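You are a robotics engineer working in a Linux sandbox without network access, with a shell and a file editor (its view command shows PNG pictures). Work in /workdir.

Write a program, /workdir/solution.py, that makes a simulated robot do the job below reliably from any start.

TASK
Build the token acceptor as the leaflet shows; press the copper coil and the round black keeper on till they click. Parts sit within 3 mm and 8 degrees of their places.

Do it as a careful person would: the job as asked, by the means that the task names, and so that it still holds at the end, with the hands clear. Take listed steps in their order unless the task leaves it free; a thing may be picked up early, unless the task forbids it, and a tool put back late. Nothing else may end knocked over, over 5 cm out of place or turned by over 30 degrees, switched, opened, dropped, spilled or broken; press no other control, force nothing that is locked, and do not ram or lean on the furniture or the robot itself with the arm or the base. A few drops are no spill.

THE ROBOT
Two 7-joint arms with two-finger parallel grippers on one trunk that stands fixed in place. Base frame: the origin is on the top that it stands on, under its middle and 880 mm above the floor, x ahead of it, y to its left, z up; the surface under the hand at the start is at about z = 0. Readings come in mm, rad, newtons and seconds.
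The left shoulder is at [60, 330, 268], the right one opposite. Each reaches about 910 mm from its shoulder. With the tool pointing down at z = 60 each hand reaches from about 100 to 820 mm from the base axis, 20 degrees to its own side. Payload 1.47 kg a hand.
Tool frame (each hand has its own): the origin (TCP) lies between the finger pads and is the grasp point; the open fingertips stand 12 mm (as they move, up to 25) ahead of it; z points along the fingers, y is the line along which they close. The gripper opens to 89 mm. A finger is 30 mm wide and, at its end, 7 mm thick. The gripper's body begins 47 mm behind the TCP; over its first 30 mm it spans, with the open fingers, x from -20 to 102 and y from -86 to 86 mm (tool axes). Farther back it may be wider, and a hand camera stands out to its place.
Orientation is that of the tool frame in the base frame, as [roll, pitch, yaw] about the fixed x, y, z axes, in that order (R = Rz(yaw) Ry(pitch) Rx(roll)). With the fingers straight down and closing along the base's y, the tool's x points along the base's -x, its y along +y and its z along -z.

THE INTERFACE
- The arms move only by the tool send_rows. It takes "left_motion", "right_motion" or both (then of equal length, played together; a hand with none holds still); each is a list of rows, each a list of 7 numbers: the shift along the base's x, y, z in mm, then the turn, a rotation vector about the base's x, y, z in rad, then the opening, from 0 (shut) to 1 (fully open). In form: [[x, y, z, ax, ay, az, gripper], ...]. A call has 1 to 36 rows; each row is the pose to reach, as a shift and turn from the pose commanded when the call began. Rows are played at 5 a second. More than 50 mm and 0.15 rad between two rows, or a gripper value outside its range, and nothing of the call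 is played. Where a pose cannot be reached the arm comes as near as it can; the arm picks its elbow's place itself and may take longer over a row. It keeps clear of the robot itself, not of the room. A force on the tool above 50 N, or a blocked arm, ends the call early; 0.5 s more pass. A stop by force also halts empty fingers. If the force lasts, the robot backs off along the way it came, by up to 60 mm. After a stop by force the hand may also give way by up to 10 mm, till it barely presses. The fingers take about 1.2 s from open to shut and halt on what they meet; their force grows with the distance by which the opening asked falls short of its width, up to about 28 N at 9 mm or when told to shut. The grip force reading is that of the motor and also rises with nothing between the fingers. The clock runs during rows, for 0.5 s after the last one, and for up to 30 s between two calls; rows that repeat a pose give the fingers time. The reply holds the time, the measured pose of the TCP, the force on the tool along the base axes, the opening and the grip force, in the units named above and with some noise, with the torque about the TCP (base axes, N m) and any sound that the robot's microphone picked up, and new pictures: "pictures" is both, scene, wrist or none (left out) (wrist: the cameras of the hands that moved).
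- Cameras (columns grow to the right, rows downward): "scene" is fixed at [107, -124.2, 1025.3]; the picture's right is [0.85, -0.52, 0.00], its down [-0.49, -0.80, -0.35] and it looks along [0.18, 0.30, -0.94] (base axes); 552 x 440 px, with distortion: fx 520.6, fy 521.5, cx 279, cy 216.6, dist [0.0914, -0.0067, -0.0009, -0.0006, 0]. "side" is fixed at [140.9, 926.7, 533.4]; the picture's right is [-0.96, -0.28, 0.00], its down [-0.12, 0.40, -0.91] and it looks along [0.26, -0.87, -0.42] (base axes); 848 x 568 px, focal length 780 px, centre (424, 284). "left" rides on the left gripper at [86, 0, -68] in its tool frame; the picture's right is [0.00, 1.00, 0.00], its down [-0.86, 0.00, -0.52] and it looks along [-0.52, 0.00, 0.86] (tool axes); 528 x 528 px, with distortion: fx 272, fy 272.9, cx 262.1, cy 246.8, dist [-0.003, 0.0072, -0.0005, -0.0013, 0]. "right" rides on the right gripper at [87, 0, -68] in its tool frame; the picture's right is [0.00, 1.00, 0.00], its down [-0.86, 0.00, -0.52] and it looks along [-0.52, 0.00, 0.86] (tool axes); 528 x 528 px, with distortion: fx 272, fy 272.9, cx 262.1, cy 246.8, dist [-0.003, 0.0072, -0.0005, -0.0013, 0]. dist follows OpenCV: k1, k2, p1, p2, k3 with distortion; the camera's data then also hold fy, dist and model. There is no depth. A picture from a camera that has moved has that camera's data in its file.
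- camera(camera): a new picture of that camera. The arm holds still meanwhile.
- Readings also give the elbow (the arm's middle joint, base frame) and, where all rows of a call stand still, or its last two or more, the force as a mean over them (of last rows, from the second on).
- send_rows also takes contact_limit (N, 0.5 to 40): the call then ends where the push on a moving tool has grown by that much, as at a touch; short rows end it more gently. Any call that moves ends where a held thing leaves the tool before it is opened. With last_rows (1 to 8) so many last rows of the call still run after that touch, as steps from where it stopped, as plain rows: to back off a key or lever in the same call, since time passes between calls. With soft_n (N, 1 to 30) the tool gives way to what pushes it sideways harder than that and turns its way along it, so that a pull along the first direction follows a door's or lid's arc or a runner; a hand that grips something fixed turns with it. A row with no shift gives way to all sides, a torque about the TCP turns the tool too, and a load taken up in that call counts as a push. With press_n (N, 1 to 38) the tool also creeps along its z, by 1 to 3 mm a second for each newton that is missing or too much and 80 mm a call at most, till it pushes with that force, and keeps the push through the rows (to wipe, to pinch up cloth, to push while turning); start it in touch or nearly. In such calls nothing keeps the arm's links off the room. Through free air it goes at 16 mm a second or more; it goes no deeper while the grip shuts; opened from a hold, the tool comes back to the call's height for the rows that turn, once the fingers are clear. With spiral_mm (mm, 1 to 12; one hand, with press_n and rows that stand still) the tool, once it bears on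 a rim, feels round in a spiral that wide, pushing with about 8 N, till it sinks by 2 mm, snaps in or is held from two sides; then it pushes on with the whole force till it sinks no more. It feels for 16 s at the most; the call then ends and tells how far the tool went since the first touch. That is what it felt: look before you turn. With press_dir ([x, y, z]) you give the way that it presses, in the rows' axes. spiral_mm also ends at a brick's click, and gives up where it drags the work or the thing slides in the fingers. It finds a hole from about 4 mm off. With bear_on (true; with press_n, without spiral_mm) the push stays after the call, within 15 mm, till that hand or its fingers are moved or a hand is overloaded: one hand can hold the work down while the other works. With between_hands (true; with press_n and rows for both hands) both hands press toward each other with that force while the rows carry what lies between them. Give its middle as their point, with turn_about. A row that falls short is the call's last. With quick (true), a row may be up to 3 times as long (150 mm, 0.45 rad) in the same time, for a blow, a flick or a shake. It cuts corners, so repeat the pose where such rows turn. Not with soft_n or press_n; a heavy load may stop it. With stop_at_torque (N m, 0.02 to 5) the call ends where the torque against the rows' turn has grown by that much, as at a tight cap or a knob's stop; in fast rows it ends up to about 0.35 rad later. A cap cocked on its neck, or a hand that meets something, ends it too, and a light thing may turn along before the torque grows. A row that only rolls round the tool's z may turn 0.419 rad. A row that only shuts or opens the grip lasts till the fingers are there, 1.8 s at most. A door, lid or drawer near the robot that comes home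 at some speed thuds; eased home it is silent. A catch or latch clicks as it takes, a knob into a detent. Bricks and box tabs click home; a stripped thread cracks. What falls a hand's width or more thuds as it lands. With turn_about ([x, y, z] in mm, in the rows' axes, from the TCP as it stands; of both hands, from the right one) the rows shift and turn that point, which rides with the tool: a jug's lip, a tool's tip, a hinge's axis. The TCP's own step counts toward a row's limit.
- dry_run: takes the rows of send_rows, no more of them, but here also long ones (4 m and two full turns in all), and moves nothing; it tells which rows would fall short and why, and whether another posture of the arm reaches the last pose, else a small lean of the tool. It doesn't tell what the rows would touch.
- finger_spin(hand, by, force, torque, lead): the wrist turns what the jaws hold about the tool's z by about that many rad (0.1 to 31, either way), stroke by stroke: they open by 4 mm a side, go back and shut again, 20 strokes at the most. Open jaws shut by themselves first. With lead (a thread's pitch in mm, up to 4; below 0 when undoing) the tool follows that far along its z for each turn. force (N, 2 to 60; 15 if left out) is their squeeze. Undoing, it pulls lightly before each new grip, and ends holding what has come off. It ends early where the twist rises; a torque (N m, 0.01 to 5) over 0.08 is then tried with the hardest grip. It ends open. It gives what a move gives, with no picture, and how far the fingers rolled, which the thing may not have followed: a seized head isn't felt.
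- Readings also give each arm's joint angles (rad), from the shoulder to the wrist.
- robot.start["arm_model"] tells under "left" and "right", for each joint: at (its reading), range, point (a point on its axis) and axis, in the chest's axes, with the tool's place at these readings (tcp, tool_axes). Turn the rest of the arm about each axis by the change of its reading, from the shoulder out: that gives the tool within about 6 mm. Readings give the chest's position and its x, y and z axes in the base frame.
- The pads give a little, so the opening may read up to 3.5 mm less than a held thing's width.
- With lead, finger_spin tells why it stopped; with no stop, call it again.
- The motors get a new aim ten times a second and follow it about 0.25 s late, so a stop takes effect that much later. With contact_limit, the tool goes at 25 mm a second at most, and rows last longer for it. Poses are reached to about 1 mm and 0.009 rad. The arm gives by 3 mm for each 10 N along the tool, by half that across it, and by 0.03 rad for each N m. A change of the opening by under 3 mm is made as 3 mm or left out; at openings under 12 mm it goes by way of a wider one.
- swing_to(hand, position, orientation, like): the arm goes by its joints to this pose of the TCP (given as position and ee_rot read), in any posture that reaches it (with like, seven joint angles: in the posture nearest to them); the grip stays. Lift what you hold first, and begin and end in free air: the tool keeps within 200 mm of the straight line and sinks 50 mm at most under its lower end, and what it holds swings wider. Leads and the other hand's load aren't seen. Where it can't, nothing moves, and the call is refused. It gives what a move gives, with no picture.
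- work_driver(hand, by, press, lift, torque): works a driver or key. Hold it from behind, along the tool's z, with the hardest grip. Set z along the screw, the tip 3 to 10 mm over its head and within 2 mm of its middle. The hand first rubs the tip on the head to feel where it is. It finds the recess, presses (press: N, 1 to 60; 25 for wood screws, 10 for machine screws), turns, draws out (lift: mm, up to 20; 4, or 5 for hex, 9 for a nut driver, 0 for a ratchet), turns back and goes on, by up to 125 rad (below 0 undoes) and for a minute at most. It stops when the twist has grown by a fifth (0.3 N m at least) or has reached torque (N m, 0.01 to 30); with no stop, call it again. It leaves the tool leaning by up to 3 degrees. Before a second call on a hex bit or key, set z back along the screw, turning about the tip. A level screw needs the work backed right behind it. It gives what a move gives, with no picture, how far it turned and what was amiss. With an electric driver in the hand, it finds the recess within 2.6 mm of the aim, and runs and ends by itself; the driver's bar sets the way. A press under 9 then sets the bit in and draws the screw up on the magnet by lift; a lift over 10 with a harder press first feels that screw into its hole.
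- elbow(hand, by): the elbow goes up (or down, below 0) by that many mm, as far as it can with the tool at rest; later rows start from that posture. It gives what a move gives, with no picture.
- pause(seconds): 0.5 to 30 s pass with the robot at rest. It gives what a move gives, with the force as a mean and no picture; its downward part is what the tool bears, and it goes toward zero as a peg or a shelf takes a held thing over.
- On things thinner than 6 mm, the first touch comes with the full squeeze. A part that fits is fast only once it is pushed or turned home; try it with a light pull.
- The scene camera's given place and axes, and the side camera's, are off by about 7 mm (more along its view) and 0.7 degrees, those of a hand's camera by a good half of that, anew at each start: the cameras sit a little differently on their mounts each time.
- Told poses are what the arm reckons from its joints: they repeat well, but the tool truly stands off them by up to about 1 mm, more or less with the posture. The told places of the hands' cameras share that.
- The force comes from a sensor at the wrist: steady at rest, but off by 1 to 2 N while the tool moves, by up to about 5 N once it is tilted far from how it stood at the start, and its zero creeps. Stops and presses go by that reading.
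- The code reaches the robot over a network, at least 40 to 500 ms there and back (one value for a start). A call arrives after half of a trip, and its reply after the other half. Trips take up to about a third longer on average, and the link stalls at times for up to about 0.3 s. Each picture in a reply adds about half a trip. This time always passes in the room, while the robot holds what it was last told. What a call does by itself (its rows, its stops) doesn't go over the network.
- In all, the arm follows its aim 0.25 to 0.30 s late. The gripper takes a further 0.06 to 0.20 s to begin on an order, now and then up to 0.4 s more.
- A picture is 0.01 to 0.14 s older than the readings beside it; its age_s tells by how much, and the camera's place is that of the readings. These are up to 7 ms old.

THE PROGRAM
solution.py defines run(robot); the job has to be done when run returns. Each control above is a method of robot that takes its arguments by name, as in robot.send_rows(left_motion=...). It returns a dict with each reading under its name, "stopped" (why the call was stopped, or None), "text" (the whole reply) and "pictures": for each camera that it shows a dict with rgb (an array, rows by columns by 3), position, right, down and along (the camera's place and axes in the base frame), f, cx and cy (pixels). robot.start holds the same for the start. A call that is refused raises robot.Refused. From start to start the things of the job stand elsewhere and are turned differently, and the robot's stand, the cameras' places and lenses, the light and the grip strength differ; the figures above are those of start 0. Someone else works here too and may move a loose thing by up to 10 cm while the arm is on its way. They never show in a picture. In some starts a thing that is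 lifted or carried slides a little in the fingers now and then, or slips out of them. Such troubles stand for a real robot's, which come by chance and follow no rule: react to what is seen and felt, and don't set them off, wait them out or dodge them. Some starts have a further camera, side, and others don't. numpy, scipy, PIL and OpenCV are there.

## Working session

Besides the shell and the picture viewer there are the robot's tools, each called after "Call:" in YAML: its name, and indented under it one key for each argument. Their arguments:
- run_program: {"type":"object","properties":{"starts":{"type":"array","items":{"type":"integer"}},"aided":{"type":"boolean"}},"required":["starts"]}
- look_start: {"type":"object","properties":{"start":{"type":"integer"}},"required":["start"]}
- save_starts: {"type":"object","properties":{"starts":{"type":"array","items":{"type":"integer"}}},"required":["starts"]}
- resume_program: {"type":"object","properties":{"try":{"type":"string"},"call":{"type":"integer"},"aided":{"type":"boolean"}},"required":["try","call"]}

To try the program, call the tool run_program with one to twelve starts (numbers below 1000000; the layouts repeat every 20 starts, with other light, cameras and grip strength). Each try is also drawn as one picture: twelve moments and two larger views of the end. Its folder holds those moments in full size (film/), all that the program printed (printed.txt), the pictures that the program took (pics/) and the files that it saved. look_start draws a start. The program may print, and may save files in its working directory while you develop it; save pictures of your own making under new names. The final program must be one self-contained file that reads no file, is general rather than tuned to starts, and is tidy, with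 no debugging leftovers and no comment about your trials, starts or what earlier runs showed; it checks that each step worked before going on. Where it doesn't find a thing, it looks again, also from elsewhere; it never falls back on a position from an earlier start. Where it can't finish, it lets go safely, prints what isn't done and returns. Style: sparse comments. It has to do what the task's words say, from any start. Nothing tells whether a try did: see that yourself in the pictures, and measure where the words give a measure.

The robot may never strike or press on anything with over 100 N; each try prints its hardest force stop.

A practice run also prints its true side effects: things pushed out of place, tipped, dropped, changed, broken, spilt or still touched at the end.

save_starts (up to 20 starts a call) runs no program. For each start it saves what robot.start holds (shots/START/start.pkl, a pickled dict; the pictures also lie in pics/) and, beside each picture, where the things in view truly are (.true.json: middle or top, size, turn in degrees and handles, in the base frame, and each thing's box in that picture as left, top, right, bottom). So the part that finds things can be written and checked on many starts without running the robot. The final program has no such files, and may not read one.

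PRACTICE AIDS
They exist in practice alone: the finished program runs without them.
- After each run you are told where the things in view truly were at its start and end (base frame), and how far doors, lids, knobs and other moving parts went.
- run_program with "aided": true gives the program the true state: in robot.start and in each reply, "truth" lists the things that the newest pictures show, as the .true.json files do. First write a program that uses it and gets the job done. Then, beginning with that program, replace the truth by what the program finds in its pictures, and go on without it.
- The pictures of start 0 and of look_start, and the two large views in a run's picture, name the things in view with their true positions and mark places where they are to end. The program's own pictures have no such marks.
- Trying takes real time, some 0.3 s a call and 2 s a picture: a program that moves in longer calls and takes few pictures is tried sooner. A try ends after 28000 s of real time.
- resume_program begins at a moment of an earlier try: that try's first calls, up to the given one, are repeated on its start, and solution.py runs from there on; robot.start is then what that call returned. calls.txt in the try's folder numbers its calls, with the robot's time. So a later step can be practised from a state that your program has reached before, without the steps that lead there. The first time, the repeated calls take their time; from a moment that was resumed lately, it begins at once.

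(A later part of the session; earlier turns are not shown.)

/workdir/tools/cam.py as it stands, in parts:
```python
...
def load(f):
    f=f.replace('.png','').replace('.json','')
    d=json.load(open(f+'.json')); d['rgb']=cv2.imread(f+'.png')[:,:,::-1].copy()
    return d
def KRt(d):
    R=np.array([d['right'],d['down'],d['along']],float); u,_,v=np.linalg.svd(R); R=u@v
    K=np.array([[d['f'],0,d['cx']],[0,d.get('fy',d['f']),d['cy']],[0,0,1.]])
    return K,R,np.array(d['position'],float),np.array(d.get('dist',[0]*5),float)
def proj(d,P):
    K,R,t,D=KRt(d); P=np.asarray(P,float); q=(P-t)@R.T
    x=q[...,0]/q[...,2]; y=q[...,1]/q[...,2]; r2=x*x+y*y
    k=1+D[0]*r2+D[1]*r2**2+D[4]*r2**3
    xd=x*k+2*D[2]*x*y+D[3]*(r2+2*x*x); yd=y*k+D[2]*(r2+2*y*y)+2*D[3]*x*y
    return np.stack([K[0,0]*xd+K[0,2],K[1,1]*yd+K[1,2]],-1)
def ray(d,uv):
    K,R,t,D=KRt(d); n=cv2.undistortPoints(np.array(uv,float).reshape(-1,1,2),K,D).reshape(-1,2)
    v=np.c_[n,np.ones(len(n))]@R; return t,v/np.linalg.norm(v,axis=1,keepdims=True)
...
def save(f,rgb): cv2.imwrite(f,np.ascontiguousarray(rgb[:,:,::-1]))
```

Call:
run_program:
  starts: [0,14]
  aided: true

```text
start 0: the program ran to its end; ended at 155 s after 79 calls; force stops 0; side effects: none; picture: runs/004_start0/film.png
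truly, at the start (base frame, mm): token rail middle [147.0, 31.0, 14.0], turned 153.0 degrees; slug magnet middle [145.0, -89.0, 8.0], turned -8.0 degrees; weighing rocker middle [386.0, 292.0, 7.0], turned -138.0 degrees; credit switch middle [398.0, -133.0, 6.0], turned 176.0 degrees; gate plate middle [400.0, -16.0, 22.0], turned 173.0 degrees; return lever middle [310.0, 206.0, 18.0], turned 88.0 degrees; lockout coil middle [283.0, 282.0, 8.0], turned -131.0 degrees; lever keeper middle [314.0, -112.0, 20.0], turned 55.0 degrees; order card middle [445.0, 90.0, 541.0], turned -180.0 degrees; sponge middle [467.0, -18.0, 556.0]; token acceptor chassis middle [255.0, 72.0, 49.0], turned -90.0 degrees; clothes peg jaw middle [526.0, 119.0, 549.0], turned to -0.0 degrees (shut 0.0, open 16.0); clothes peg middle [534.0, 115.0, 549.0], turned -88.0 degrees; token acceptor work board middle [320.0, 70.0, 6.0], turned -90.0 degrees; clothes peg jaw middle [551.0, 120.0, 549.0], turned to -0.0 degrees (shut 0.0, open 16.0); clothes peg middle [558.0, 116.0, 549.0], turned -93.0 degrees
truly, at the end (base frame, mm): token rail middle [147.0, 31.0, 14.0], turned 153.0 degrees; slug magnet middle [145.0, -89.0, 8.0], turned -8.0 degrees; weighing rocker middle [386.0, 292.0, 7.0], turned -138.0 degrees; credit switch middle [398.0, -133.0, 6.0], turned 176.0 degrees; gate plate middle [400.0, -16.0, 22.0], turned 173.0 degrees; return lever middle [395.0, 165.0, 18.0], turned 85.0 degrees; lockout coil middle [283.0, 282.0, 8.0], turned -131.0 degrees; lever keeper middle [314.0, -112.0, 20.0], turned 55.0 degrees; print key middle [502.0, -420.0, 98.0], slid to -0.0 (shut 0.0, open 3.0); ticket printer switch middle [460.0, -462.0, 78.0], turned to 40.0 degrees (shut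 0.0, open 40.0); wash card middle [360.0, -470.0, 1.0], turned -98.0 degrees; wash card middle [230.0, -480.0, 1.0], turned -175.0 degrees; ticket printer lid middle [577.0, -420.0, 101.0], turned to -0.0 degrees (shut 0.0, open 100.0); token counter switch middle [485.0, -173.0, 29.0], turned to -0.0 degrees (shut 0.0, open 40.0); token acceptor leaflet middle [599.0, 244.0, 133.0], turned -91.0 degrees; counter zero key middle [492.0, -138.0, 33.0], slid to -0.0 (shut 0.0, open 3.0)
truly, parts that move: clothes peg jaw turns from 0 (shut) to 16 (open) degrees: -0 at the start, -0 to -0 on the way, -0 at the end; clothes peg jaw turns from 0 (shut) to 16 (open) degrees: -0 at the start, -0 to -0 on the way, -0 at the end; print key slides from 0 (shut) to 3 (open) mm: -0 at the start, -0 to -0 on the way, -0 at the end; token counter switch turns from 0 (shut) to 40 (open) degrees: -0 at the start, -0 to -0 on the way, -0 at the end; ticket printer lid turns from 0 (shut) to 100 (open) degrees: -0 at the start, -0 to -0 on the way, -0 at the end; counter zero key slides from 0 (shut) to 3 (open) mm: -0 at the start, -0 to -0 on the way, -0 at the end; ticket printer switch turns from 0 (shut) to 40 (open) degrees: 40 at the start, 40 to 40 on the way, 40 at the end; sealer time dial turns from 0 (shut) to 180 (open) degrees: 0 at the start, 0 to 0 on the way, 0 at the end
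/workdir/runs/004_start0 True 2
VIEW weighing rocker left 0 25.2 [-0.1  0.3 -0.1]
VIEW return lever left 0 29.0 [ 0.4 -0.1 -0.1]
VIEW return lever left 60 34.0 [ 0.8 -0.3  0. ]
VIEW return lever left 120 38.8 [0.1 0.5 0.3]
VIEW return lever left -60 46.4 [ 0.   0.1 -0.1]
pos err [21.2        -1.32885683  0.6       ]
pos err [20.2        -1.12885683  8.6       ]
VIEW return lever left -120 49.8 [20.2 -1.1  8.6]
pos err [19.6        -2.02885683  9.        ]
pos err [20.1 -2.   8.6]
pos err [19.7 -2.2  8.7]
VIEW lockout coil left 0 55.8 [19.7 -2.2  8.7]
pos err [19.4 -2.   9. ]
pos err [19.8        -1.67114317  8.6       ]
pos err [19.8        -2.27114317  8.9       ]
VIEW lockout coil left 60 60.5 [19.8 -2.3  8.9]
pos err [19.7        -1.67114317  9.2       ]
pos err [20.2        -1.67114317  8.7       ]
pos err [19.5        -1.87114317  9.2       ]
VIEW lockout coil left 120 65.3 [19.5 -1.9  9.2]
pos err [19.9        -2.07114317  8.8       ]
pos err [20.3        -1.52885683  8.6       ]
pos err [20.         -1.82885683  9.2       ]
VIEW lockout coil left -60 73.1 [20.  -1.8  9.2]
pos err [19.9        -1.62885683  9.        ]
pos err [25.1        -3.52885683  9.9       ]
pos err [24.8        -4.42885683 74.5       ]
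VIEW lockout coil left -120 77.3 [24.8 -4.4 74.5]
pos err [24.1        -4.62885683 75.5       ]
pos err [24.8 -4.5 74.7]
VIEW token rail right 0 103.7 [-0.3  0.  -0.2]
VIEW slug magnet right 0 107.7 [-0.2 -0.2 -0.5]
VIEW slug magnet right -60 112.7 [-0.3  0.4 -0.1]
VIEW credit switch right 0 119.1 [-0.1  0.3  0.3]
VIEW gate plate right 0 124.6 [-0.5  0.2  0.3]
VIEW lever keeper right 0 128.6 [-0.3  0.1  0. ]
VIEW lever keeper right 60 133.6 [-0.2 -0.2  0.4]
pos err [12.1         1.42885683  0.3       ]
pos err [10.2         1.52885683 60.1       ]
VIEW lever keeper right 120 137.5 [10.2  1.5 60.1]
pos err [10.2         1.72885683 60.7       ]
pos err [10.6         1.47114317 59.2       ]
pos err [10.2         2.07114317 60.3       ]
VIEW lever keeper right -60 145.3 [10.2  2.1 60.3]
pos err [10.1         1.57114317 60.9       ]
pos err [10.5         1.57114317 59.9       ]
pos err [ 9.7         1.47114317 59.9       ]
VIEW lever keeper right -120 150.2 [ 9.7  1.5 59.9]
pos err [ 9.9         2.07114317 60.3       ]
pos err [10.5  1.3 59.8]

start 14: the program ran to its end; ended at 205 s after 109 calls; force stops 0; side effects: none; picture: runs/004_start14/film.png
truly, at the start (base frame, mm): token rail middle [158.0, 122.0, 6.0], turned 54.0 degrees; slug magnet middle [176.0, -76.0, 20.0], turned -18.0 degrees; weighing rocker middle [263.0, 133.0, 7.0], turned -77.0 degrees; credit switch middle [297.0, -182.0, 18.0], turned 16.0 degrees; gate plate middle [406.0, -154.0, 22.0], turned -81.0 degrees; return lever middle [376.0, 138.0, 12.0], turned -150.0 degrees; lockout coil middle [307.0, 79.0, 20.0], turned -7.0 degrees; lever keeper middle [347.0, -302.0, 8.0], turned -98.0 degrees; order card middle [445.0, -60.0, 541.0], turned -180.0 degrees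; token acceptor chassis middle [255.0, -78.0, 49.0], turned -90.0 degrees; token acceptor work board middle [320.0, -80.0, 6.0], turned -90.0 degrees; token acceptor leaflet middle [590.0, 90.0, 133.0], turned -90.0 degrees; counter zero key middle [492.0, -288.0, 33.0], slid to -0.0 (shut 0.0, open 3.0); token counter weighing pan middle [570.0, -270.0, 85.0], slid to 0.0 (shut -2.0, open 24.0); token counter switch middle [485.0, -323.0, 29.0], turned to -0.0 degrees (shut 0.0, open 40.0); face towel middle [542.0, 358.0, 543.0], its own corners [[399.0, 506.0, 543.0], [392.0, 235.0, 543.0], [668.0, 220.0, 543.0], [675.0, 491.0, 543.0]], 100% lying open
truly, at the end (base frame, mm): token rail middle [158.0, 122.0, 6.0], turned 54.0 degrees; slug magnet middle [176.0, -76.0, 20.0], turned -18.0 degrees; weighing rocker middle [263.0, 133.0, 7.0], turned -77.0 degrees; credit switch middle [297.0, -182.0, 18.0], turned 16.0 degrees; gate plate middle [406.0, -154.0, 22.0], turned -81.0 degrees; return lever middle [431.0, 175.0, 6.0], turned 157.0 degrees; lockout coil middle [307.0, 79.0, 20.0], turned -7.0 degrees; lever keeper middle [347.0, -302.0, 8.0], turned -98.0 degrees; token counter switch middle [485.0, -323.0, 29.0], turned to -0.0 degrees (shut 0.0, open 40.0); counter zero key middle [492.0, -288.0, 33.0], slid to -0.0 (shut 0.0, open 3.0); token counter weighing pan middle [570.0, -270.0, 85.0], slid to 0.0 (shut -2.0, open 24.0); print key middle [502.0, -570.0, 98.0], slid to -0.0 (shut 0.0, open 3.0); token acceptor leaflet middle [590.0, 90.0, 133.0], turned -90.0 degrees; token acceptor chassis middle [255.0, -78.0, 49.0], turned -90.0 degrees; token acceptor work board middle [320.0, -80.0, 6.0], turned -90.0 degrees; ticket printer switch middle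 [460.0, -612.0, 78.0], turned to 40.0 degrees (shut 0.0, open 40.0)
truly, parts that move: counter zero key slides from 0 (shut) to 3 (open) mm: -0 at the start, -0 to -0 on the way, -0 at the end; token counter weighing pan slides from -2 (shut) to 24 (open) mm: 0 at the start, 0 to 0 on the way, 0 at the end; token counter switch turns from 0 (shut) to 40 (open) degrees: -0 at the start, -0 to -0 on the way, -0 at the end; sealer time dial turns from 0 (shut) to 180 (open) degrees: 0 at the start, 0 to 0 on the way, 0 at the end; print key slides from 0 (shut) to 3 (open) mm: -0 at the start, -0 to -0 on the way, -0 at the end; ticket printer switch turns from 0 (shut) to 40 (open) degrees: 40 at the start, 40 to 40 on the way, 40 at the end; ticket printer lid turns from 0 (shut) to 100 (open) degrees: -0 at the start, -0 to -0 on the way, -0 at the end
ut coil left 120 93.7 [ 5.6 -0.7 60.2]
pos err [ 5.1        -1.17114317 59.6       ]
pos err [ 5.5        -1.62885683 59.7       ]
pos err [ 5.5        -1.72885683 60.1       ]
VIEW lockout coil left -60 101.1 [ 5.5 -1.7 60.1]
pos err [ 5.2        -1.42885683 59.9       ]
pos err [ 6.2        -0.62885683 60.1       ]
pos err [ 5.         -1.12885683 60.        ]
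VIEW lockout coil left -120 105.4 [ 5.  -1.1 60. ]
pos err [ 5.9        -1.22885683 60.2       ]
stopped stopped in row 10 (left hand): the arm was blocked; the commanded pose is now the measured one
VIEW slug magnet right 0 128.2 [-0.2 -0.1 -0.1]
VIEW slug magnet right 60 132.4 [ 0.1 -0.4  0.3]
VIEW slug magnet right 120 136.6 [-0.5 -0.5  0.1]
VIEW slug magnet right -60 143.9 [-0.4 -0.4 -0.5]
VIEW slug magnet right -120 148.2 [-0.4 -0.1 -0.1]
VIEW credit switch right 0 154.1 [-0.4 -0.1 -0.4]
VIEW credit switch right 60 158.5 [-0.3 -0.5  0.2]
pos err [15.2         1.52885683  0.8       ]
pos err [13.9         2.42885683  8.8       ]
VIEW credit switch right 120 161.9 [13.9  2.4  8.8]
pos err [13.7         2.32885683  9.7       ]
pos err [14.3         2.27114317  8.8       ]
pos err [13.7         2.47114317  9.3       ]
VIEW credit switch right -60 169.4 [13.7  2.5  9.3]
pos err [14.          2.77114317  9.9       ]
pos err [14.1         2.67114317  9.3       ]
pos err [13.6         2.57114317  9.6       ]
VIEW credit switch right -120 174.0 [13.6  2.6  9.6]
pos err [13.6         1.87114317  9.8       ]
pos err [14.2  1.8  9.3]
pos err [14.   2.7  9.2]
VIEW lever keeper right 0 180.3 [14.   2.7  9.2]
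pos err [13.6  2.9  9.3]
pos err [14.1         2.32885683  9.        ]
pos err [13.8         2.32885683  9.1       ]
VIEW lever keeper right 60 185.1 [13.8  2.3  9.1]
pos err [14.3         2.62885683  9.6       ]
pos err [31.7         3.52885683 10.3       ]
pos err [29.9         5.62885683 69.3       ]
VIEW lever keeper right 120 188.7 [29.9  5.6 69.3]
pos err [30.1         5.62885683 69.9       ]
pos err [30.6         6.07114317 69.4       ]
pos err [30.2         5.87114317 69.5       ]
VIEW lever keeper right -60 196.3 [30.2  5.9 69.5]
pos err [30.2         6.37114317 69.4       ]
pos err [30.6         5.77114317 69.7       ]
pos err [30.          6.07114317 69.4       ]
VIEW lever keeper right -120 201.0 [30.   6.1 69.4]
pos err [29.7         6.07114317 69.7       ]
stopped stopped in row 14 (right hand): the arm was blocked (forearm on something outside); the commanded pose is now the measured one
```

```bash
cd /workdir; ls runs/004_start0/pics | tail -8; cat > tools/crops.py <<'E'
import sys; sys.path.insert(0,'tools')
from cam import *
def crops(run,c,half=30,maxd=190,S=300):
    out=[]
    for f in sorted(glob.glob(run+'/pics/*_left.png')+glob.glob(run+'/pics/*_right.png')):
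        d=load(f); K,R,t,D=KRt(d); q=R@(np.array(c)-t)
        if q[2]<10 or np.linalg.norm(q)>maxd: continue
        u,v=proj(d,c)
        if not(40<u<490 and 20<v<290): continue
        r=half*272/q[2]
        M=np.array([[S/2/r,0,S/2-u*S/2/r],[0,S/2/r,S/2-v*S/2/r]])
        im=cv2.warpAffine(d['rgb'],M,(S,S),flags=cv2.INTER_CUBIC)
        im=(255*(im/255.)**0.75).astype(np.uint8)
        cv2.putText(im,f.split('/')[-1][:-4]+' %d'%np.linalg.norm(q),(3,12),0,0.45,(255,0,255),1)
        out.append((np.linalg.norm(q),im))
    out.sort(key=lambda x:x[0])
    return [o[1] for o in out]
def grid(rows,n,S=300):
    return np.vstack([np.hstack((r+[np.zeros((S,S,3),np.uint8)]*n)[:n]) for r in rows])
if __name__=='__main__':
    a='runs/004_start0'; b='runs/004_start14'
    rows=[crops(a,(386,292,7))[:2]+crops(b,(263,133,7))[:5],
      crops(a,(398,-133,6))[:2]+crops(b,(297,-182,18))[:5],
      crops(a,(147,31,14),40)[:2]+crops(b,(158,122,6),40)[:5],
      crops(a,(283,282,8),20)[:3]+crops(b,(307,79,20),20)[:4]]
    save('out/a.png',grid(rows,6))
    rows=[crops(a,(145,-89,8),20)[:2]+crops(b,(176,-76,20),20)[:5],
      crops(a,(314,-112,20),20)[:3]+crops(b,(347,-302,8),20)[:5],
      crops(a,(310,206,18),55)[:4]+crops(b,(376,138,12),55)[:5],
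      crops(a,(400,-16,22),85,250)[:3]+crops(b,(406,-154,22),85,250)[:4]]
    save('out/b.png',grid(rows,6))
E
python3 tools/crops.py
```

```text
088_right.json
088_right.png
092_right.json
092_right.png
096_right.json
096_right.png
099_right.json
099_right.png
```

View /workdir/out/a.png

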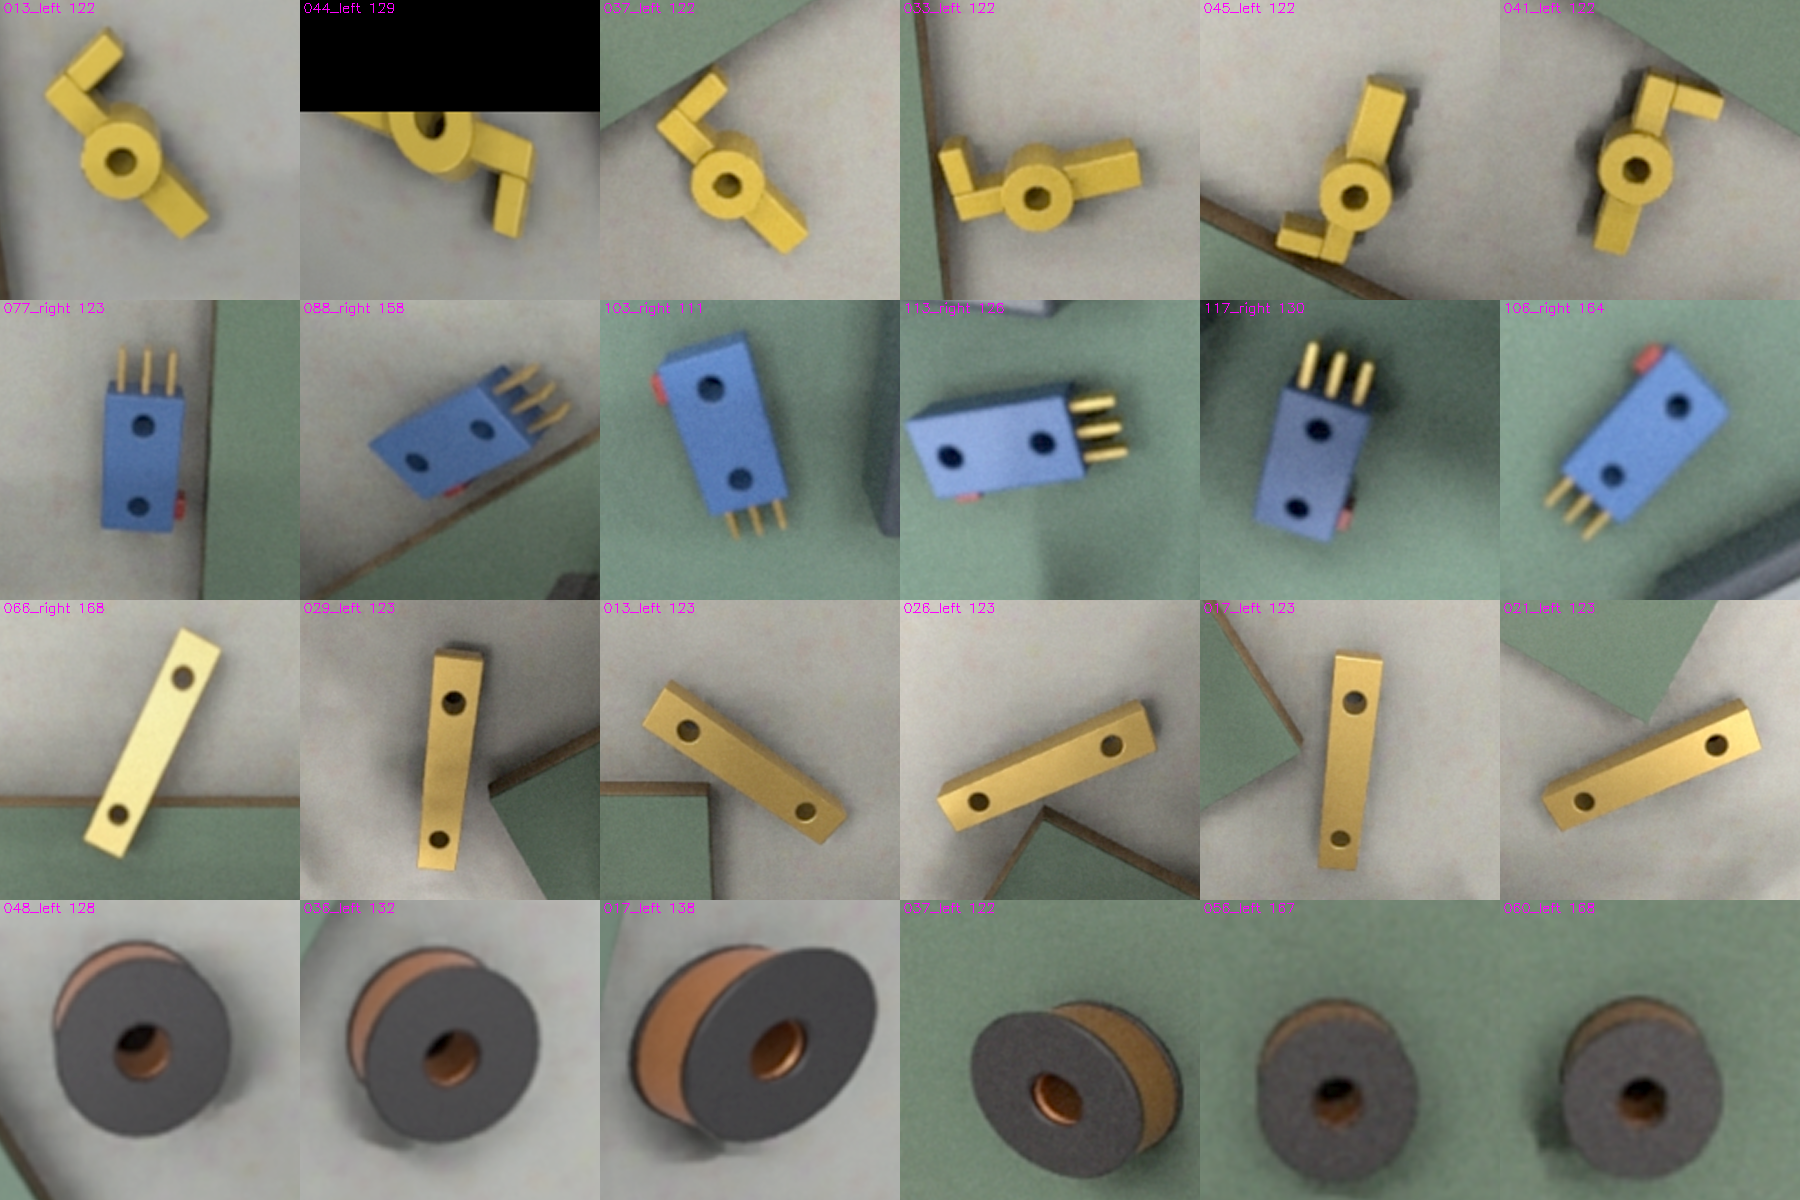

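View /workdir/out/b.png

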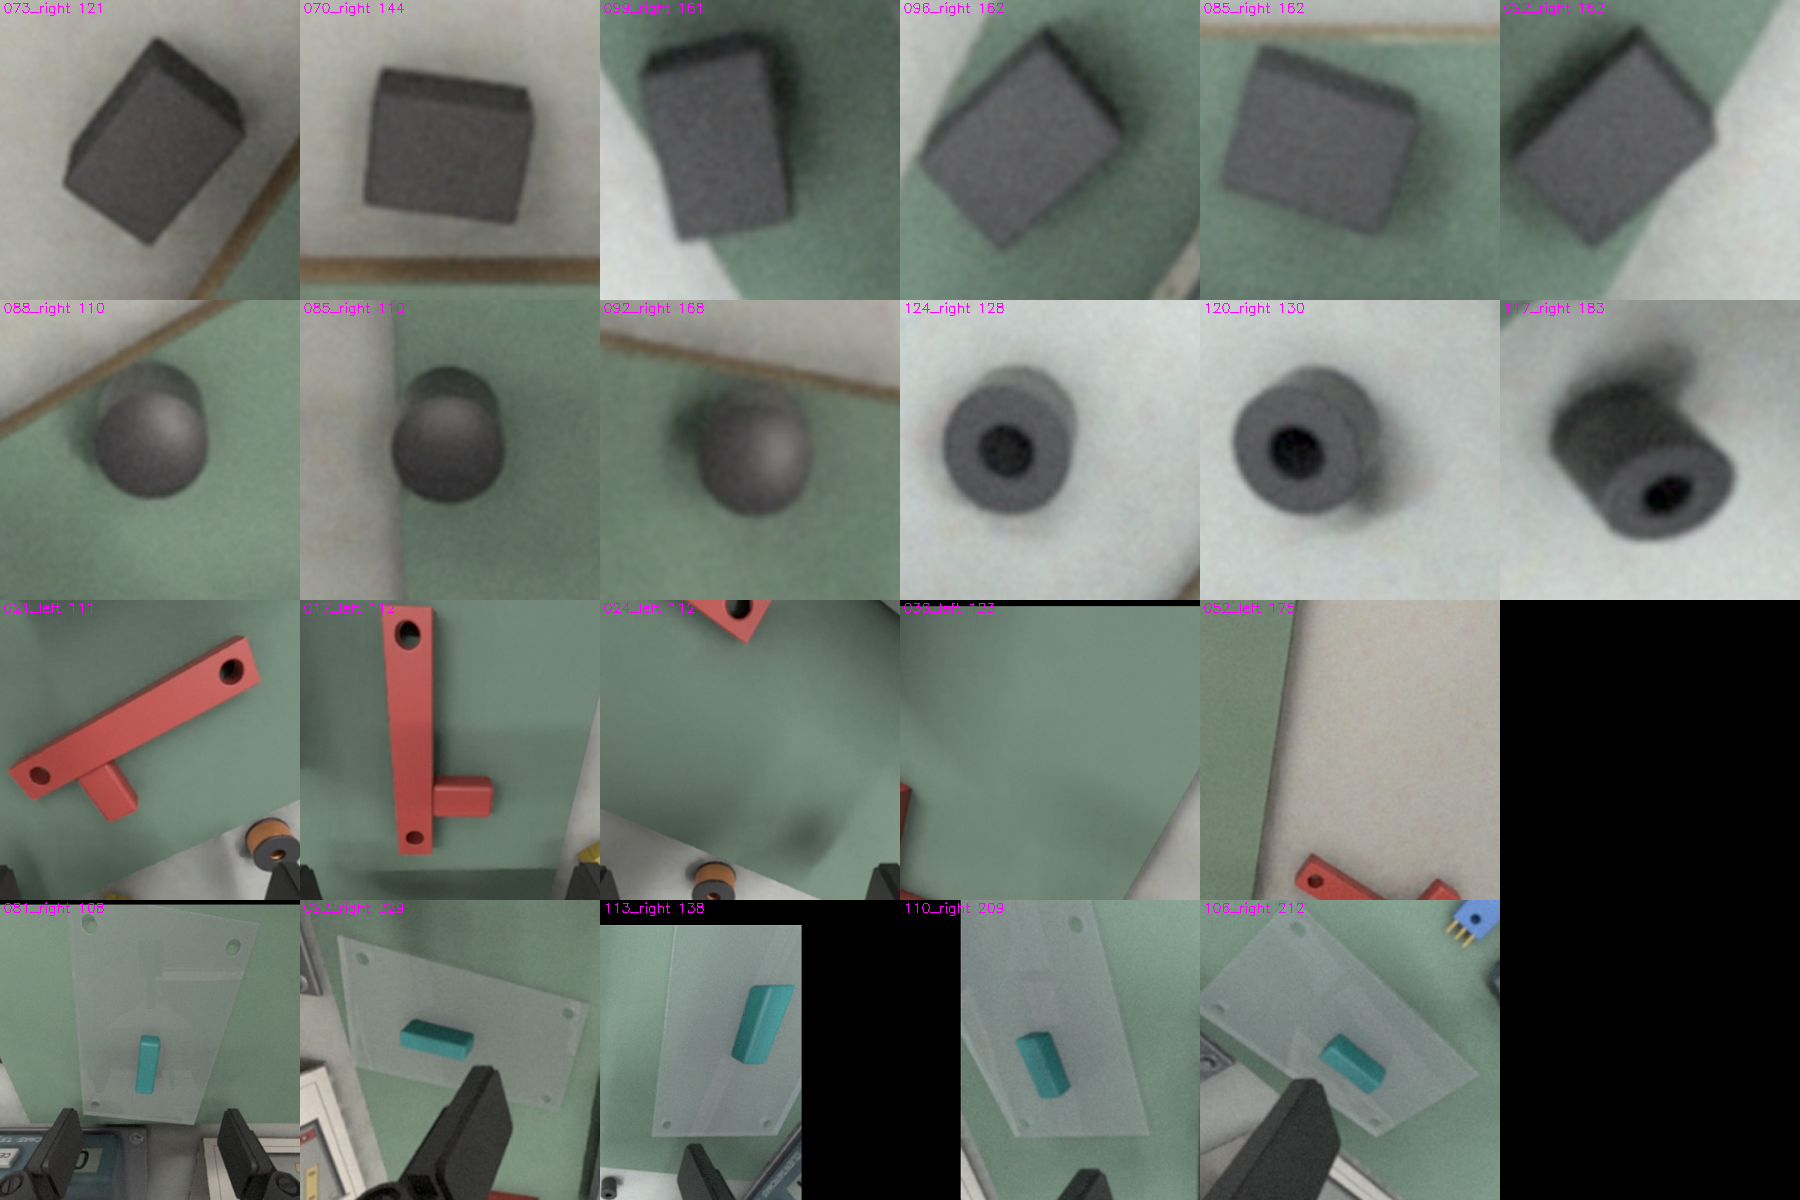

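```bash
cd /workdir; python3 -c "
import sys; sys.path.insert(0,'tools')
from cam import *
fs=sorted(glob.glob('runs/003_start0/pics/*left.png'))[13:]
print(fs)
ims=[]
for i in (0,1):
    im=cv2.resize(load(fs[i])['rgb'][:280],None,fx=3,fy=3,interpolation=cv2.INTER_CUBIC)
    for x in range(0,528,20): cv2.putText(im,str(x),(x*3,835),0,0.4,(255,0,255),1); im[820:826,x*3+1]=(255,0,255)
    for y in range(0,280,20): cv2.putText(im,str(y),(8,y*3+5),0,0.4,(255,0,255),1); im[y*3+1,:6]=(255,0,255)
    ims.append(im)
save('out/a.png',np.vstack(ims))
"
```

```text
['runs/003_start0/pics/021_left.png', 'runs/003_start0/pics/022_left.png', 'runs/003_start0/pics/023_left.png', 'runs/003_start0/pics/025_left.png', 'runs/003_start0/pics/026_left.png', 'runs/003_start0/pics/027_left.png', 'runs/003_start0/pics/029_left.png', 'runs/003_start0/pics/031_left.png', 'runs/003_start0/pics/032_left.png', 'runs/003_start0/pics/033_left.png']
```

View /workdir/out/a.png

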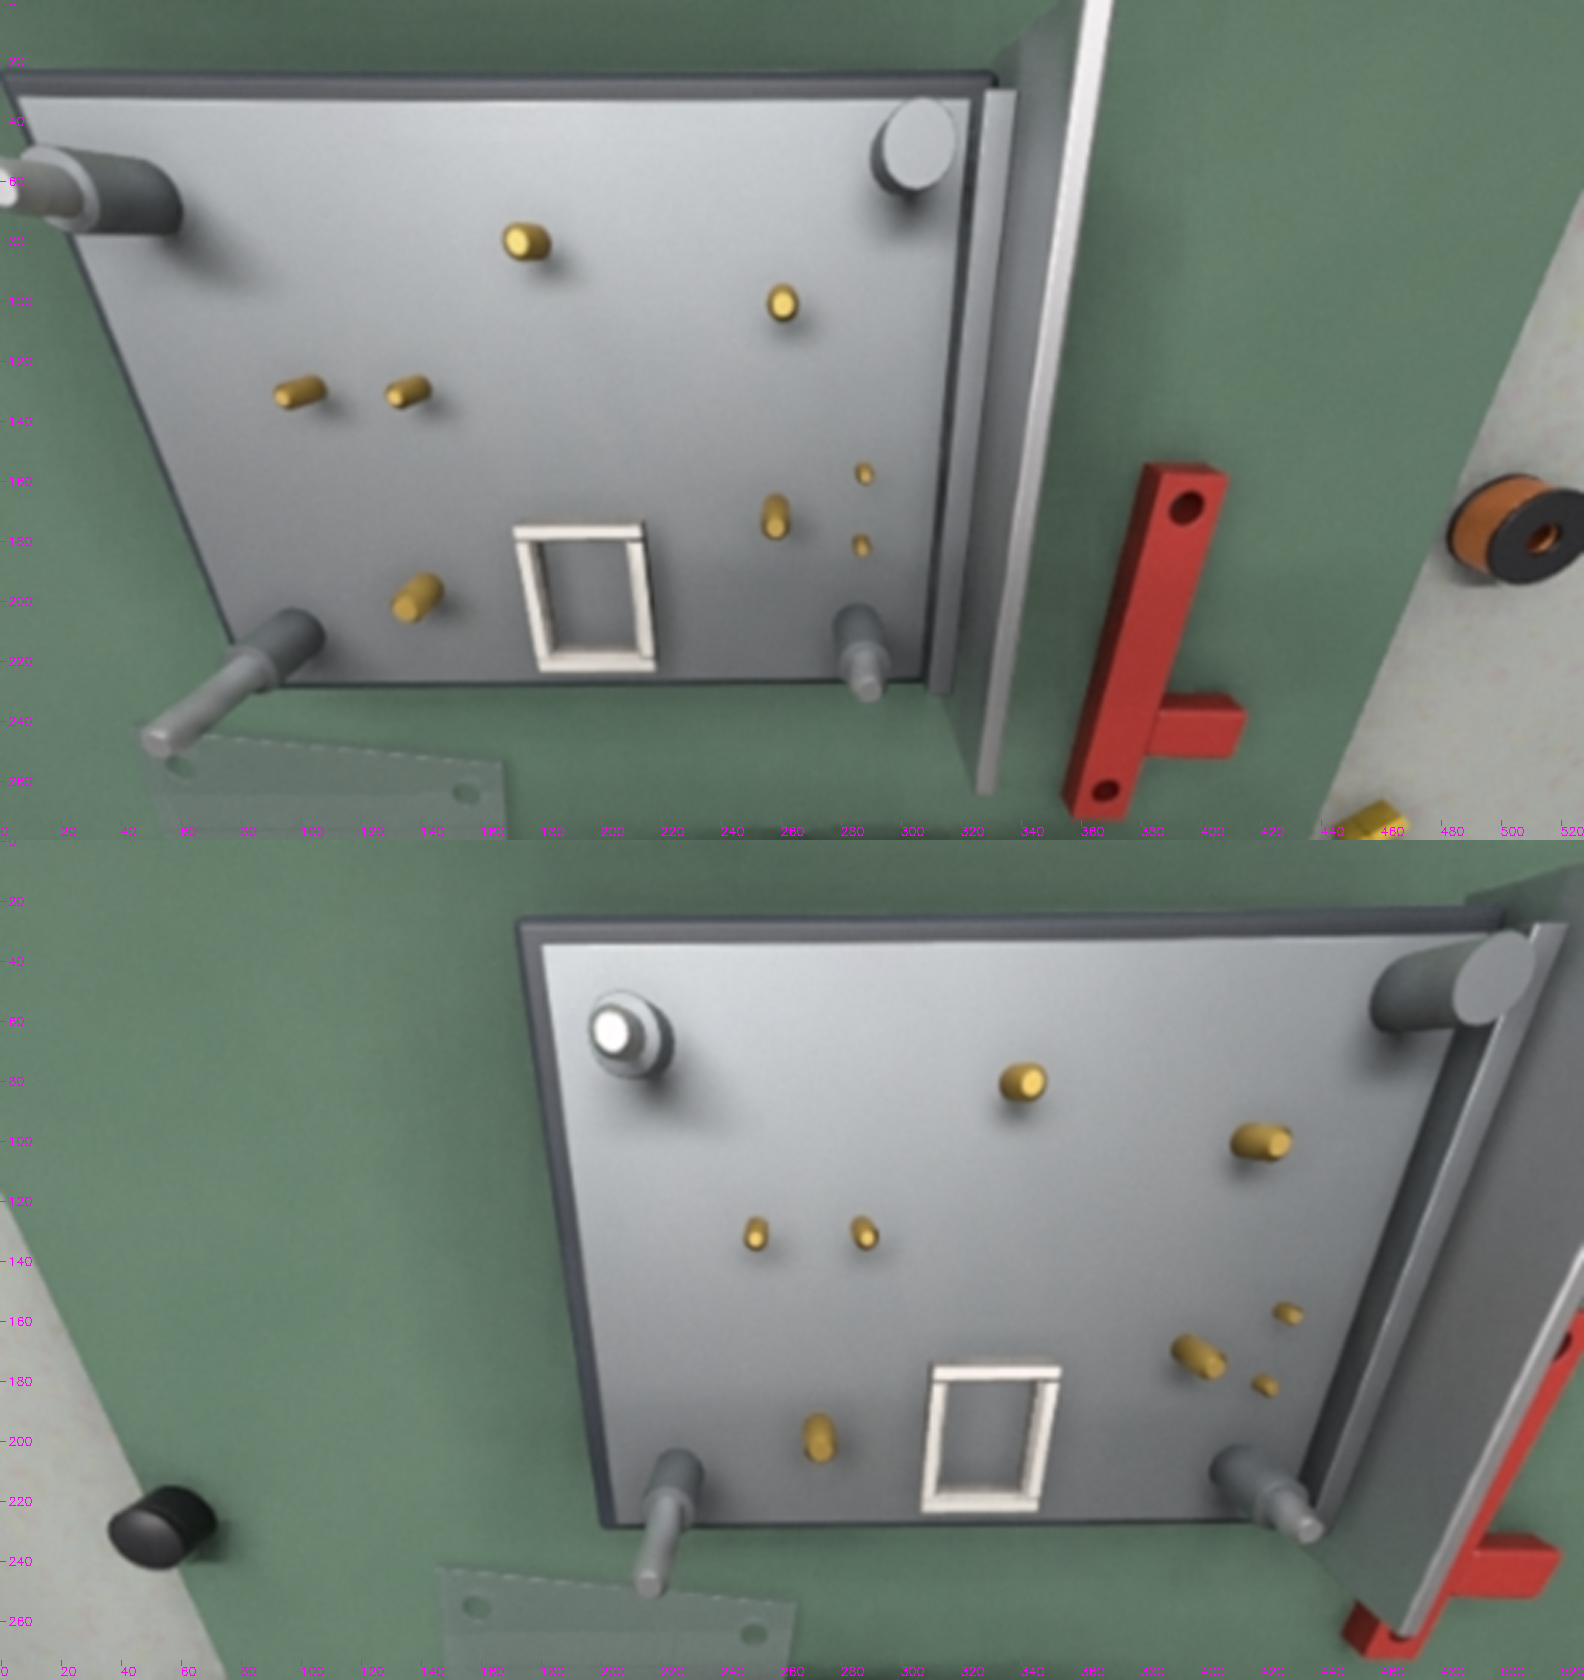

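```bash
cd /workdir; cat > tools/t2.py <<'E'
import sys; sys.path.insert(0,'tools')
from cam import *
a=load('runs/003_start0/pics/021_left.png'); b=load('runs/003_start0/pics/022_left.png')
pts={'rail1':((517,241),(1032,1082)),'rail2':((783,303),(1279,1144)),'sw1':((283,397),(756,1238)),'sw2':((396,397),(867,1237)),
'rock':((776,526),(1214,1366)),'stop1':((866,476),(1295,1316)),'stop2':((862,548),(1271,1388)),'coil':((405,608),(820,1448)),
'tall':((157,743),(650,1584)),'p2':((868,688),(1309,1528)),'p3':((2,185),(610,1031)),'p4':((918,143),(1495,978)),
'f1':((513,527),(933,1366)),'f2':((642,522),(1061,1365)),'f3':((540,671),(921,1511)),'f4':((655,670),(1037,1510)),
'd1':((18,97),(542,945)),'b1':((0,72),(516,920)),'fp1':((977,794),(1397,1634)),'fp2':((994,794),(1413,1636)),'w1':((987,90),(1537,924)),'w2':((1016,90),(1567,924)),
'd3':((232,684),(616,1523)),'coilb':((426,590),(820,1430)),'rockb':((776,510),(1188,1350)),'tallsh':((250,668),(670,1507)),'p2sh':((864,662),(1288,1502)),'p3sh':((52,188),(622,1032))}
for k,(p,q) in pts.items():
    t1,v1=ray(a,[(p[0]-1)/3,(p[1]-1)/3]); t2,v2=ray(b,[(q[0]-1)/3,(q[1]-841)/3])
    A=np.c_[v1[0],-v2[0]]; s=np.linalg.lstsq(A,t2-t1,rcond=None)[0]
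    P=t1+v1[0]*s[0]; Q=t2+v2[0]*s[1]
    print(k,np.round((P+Q)/2-[255,70,0],1),round(np.linalg.norm(P-Q),2))
E
python3 tools/t2.py
```

```text
rail1 [-30.7  -0.7  54.2] 0.63
rail2 [-22.7  38.8  53.5] 0.53
sw1 [ -9.2 -41.9  54.6] 0.77
sw2 [ -9.2 -24.   54.1] 0.87
rock [11.3 37.5 54.9] 0.87
stop1 [ 4.6 53.5 47.2] 0.8
stop2 [17.8 53.5 46.9] 0.86
coil [ 26.7 -30.8  54.9] 0.94
tall [ 35.8 -58.   87.8] 0.85
p2 [34.9 53.5 70.4] 0.92
p3 [-35.9 -59.3  71.4] 0.67
p4 [-42.1  57.   61.1] 0.69
f1 [ 13.3 -10.4  48.9] 1.07
f2 [12.9 13.  48.3] 0.36
f3 [ 42.5 -10.   48.8] 0.95
f4 [42.  13.1 49.1] 0.94
d1 [-47.6 -73.   44.2] 0.54
b1 [-51.  -77.5  39.7] 0.63
fp1 [54.5 74.2 74.1] 0.94
fp2 [54.9 77.4 73.8] 0.58
w1 [-49.   67.7  50. ] 0.55
w2 [-49.   71.7  50. ] 0.47
d3 [ 44.3 -70.9  51.1] 1.19
coilb [ 26.8 -30.5  45.6] 0.93
rockb [11.4 37.4 44.4] 0.86
tallsh [ 35.4 -58.1  62.1] 1.16
p2sh [33.5 53.4 62.9] 0.91
p3sh [-36.1 -59.1  63.5] 0.78
```

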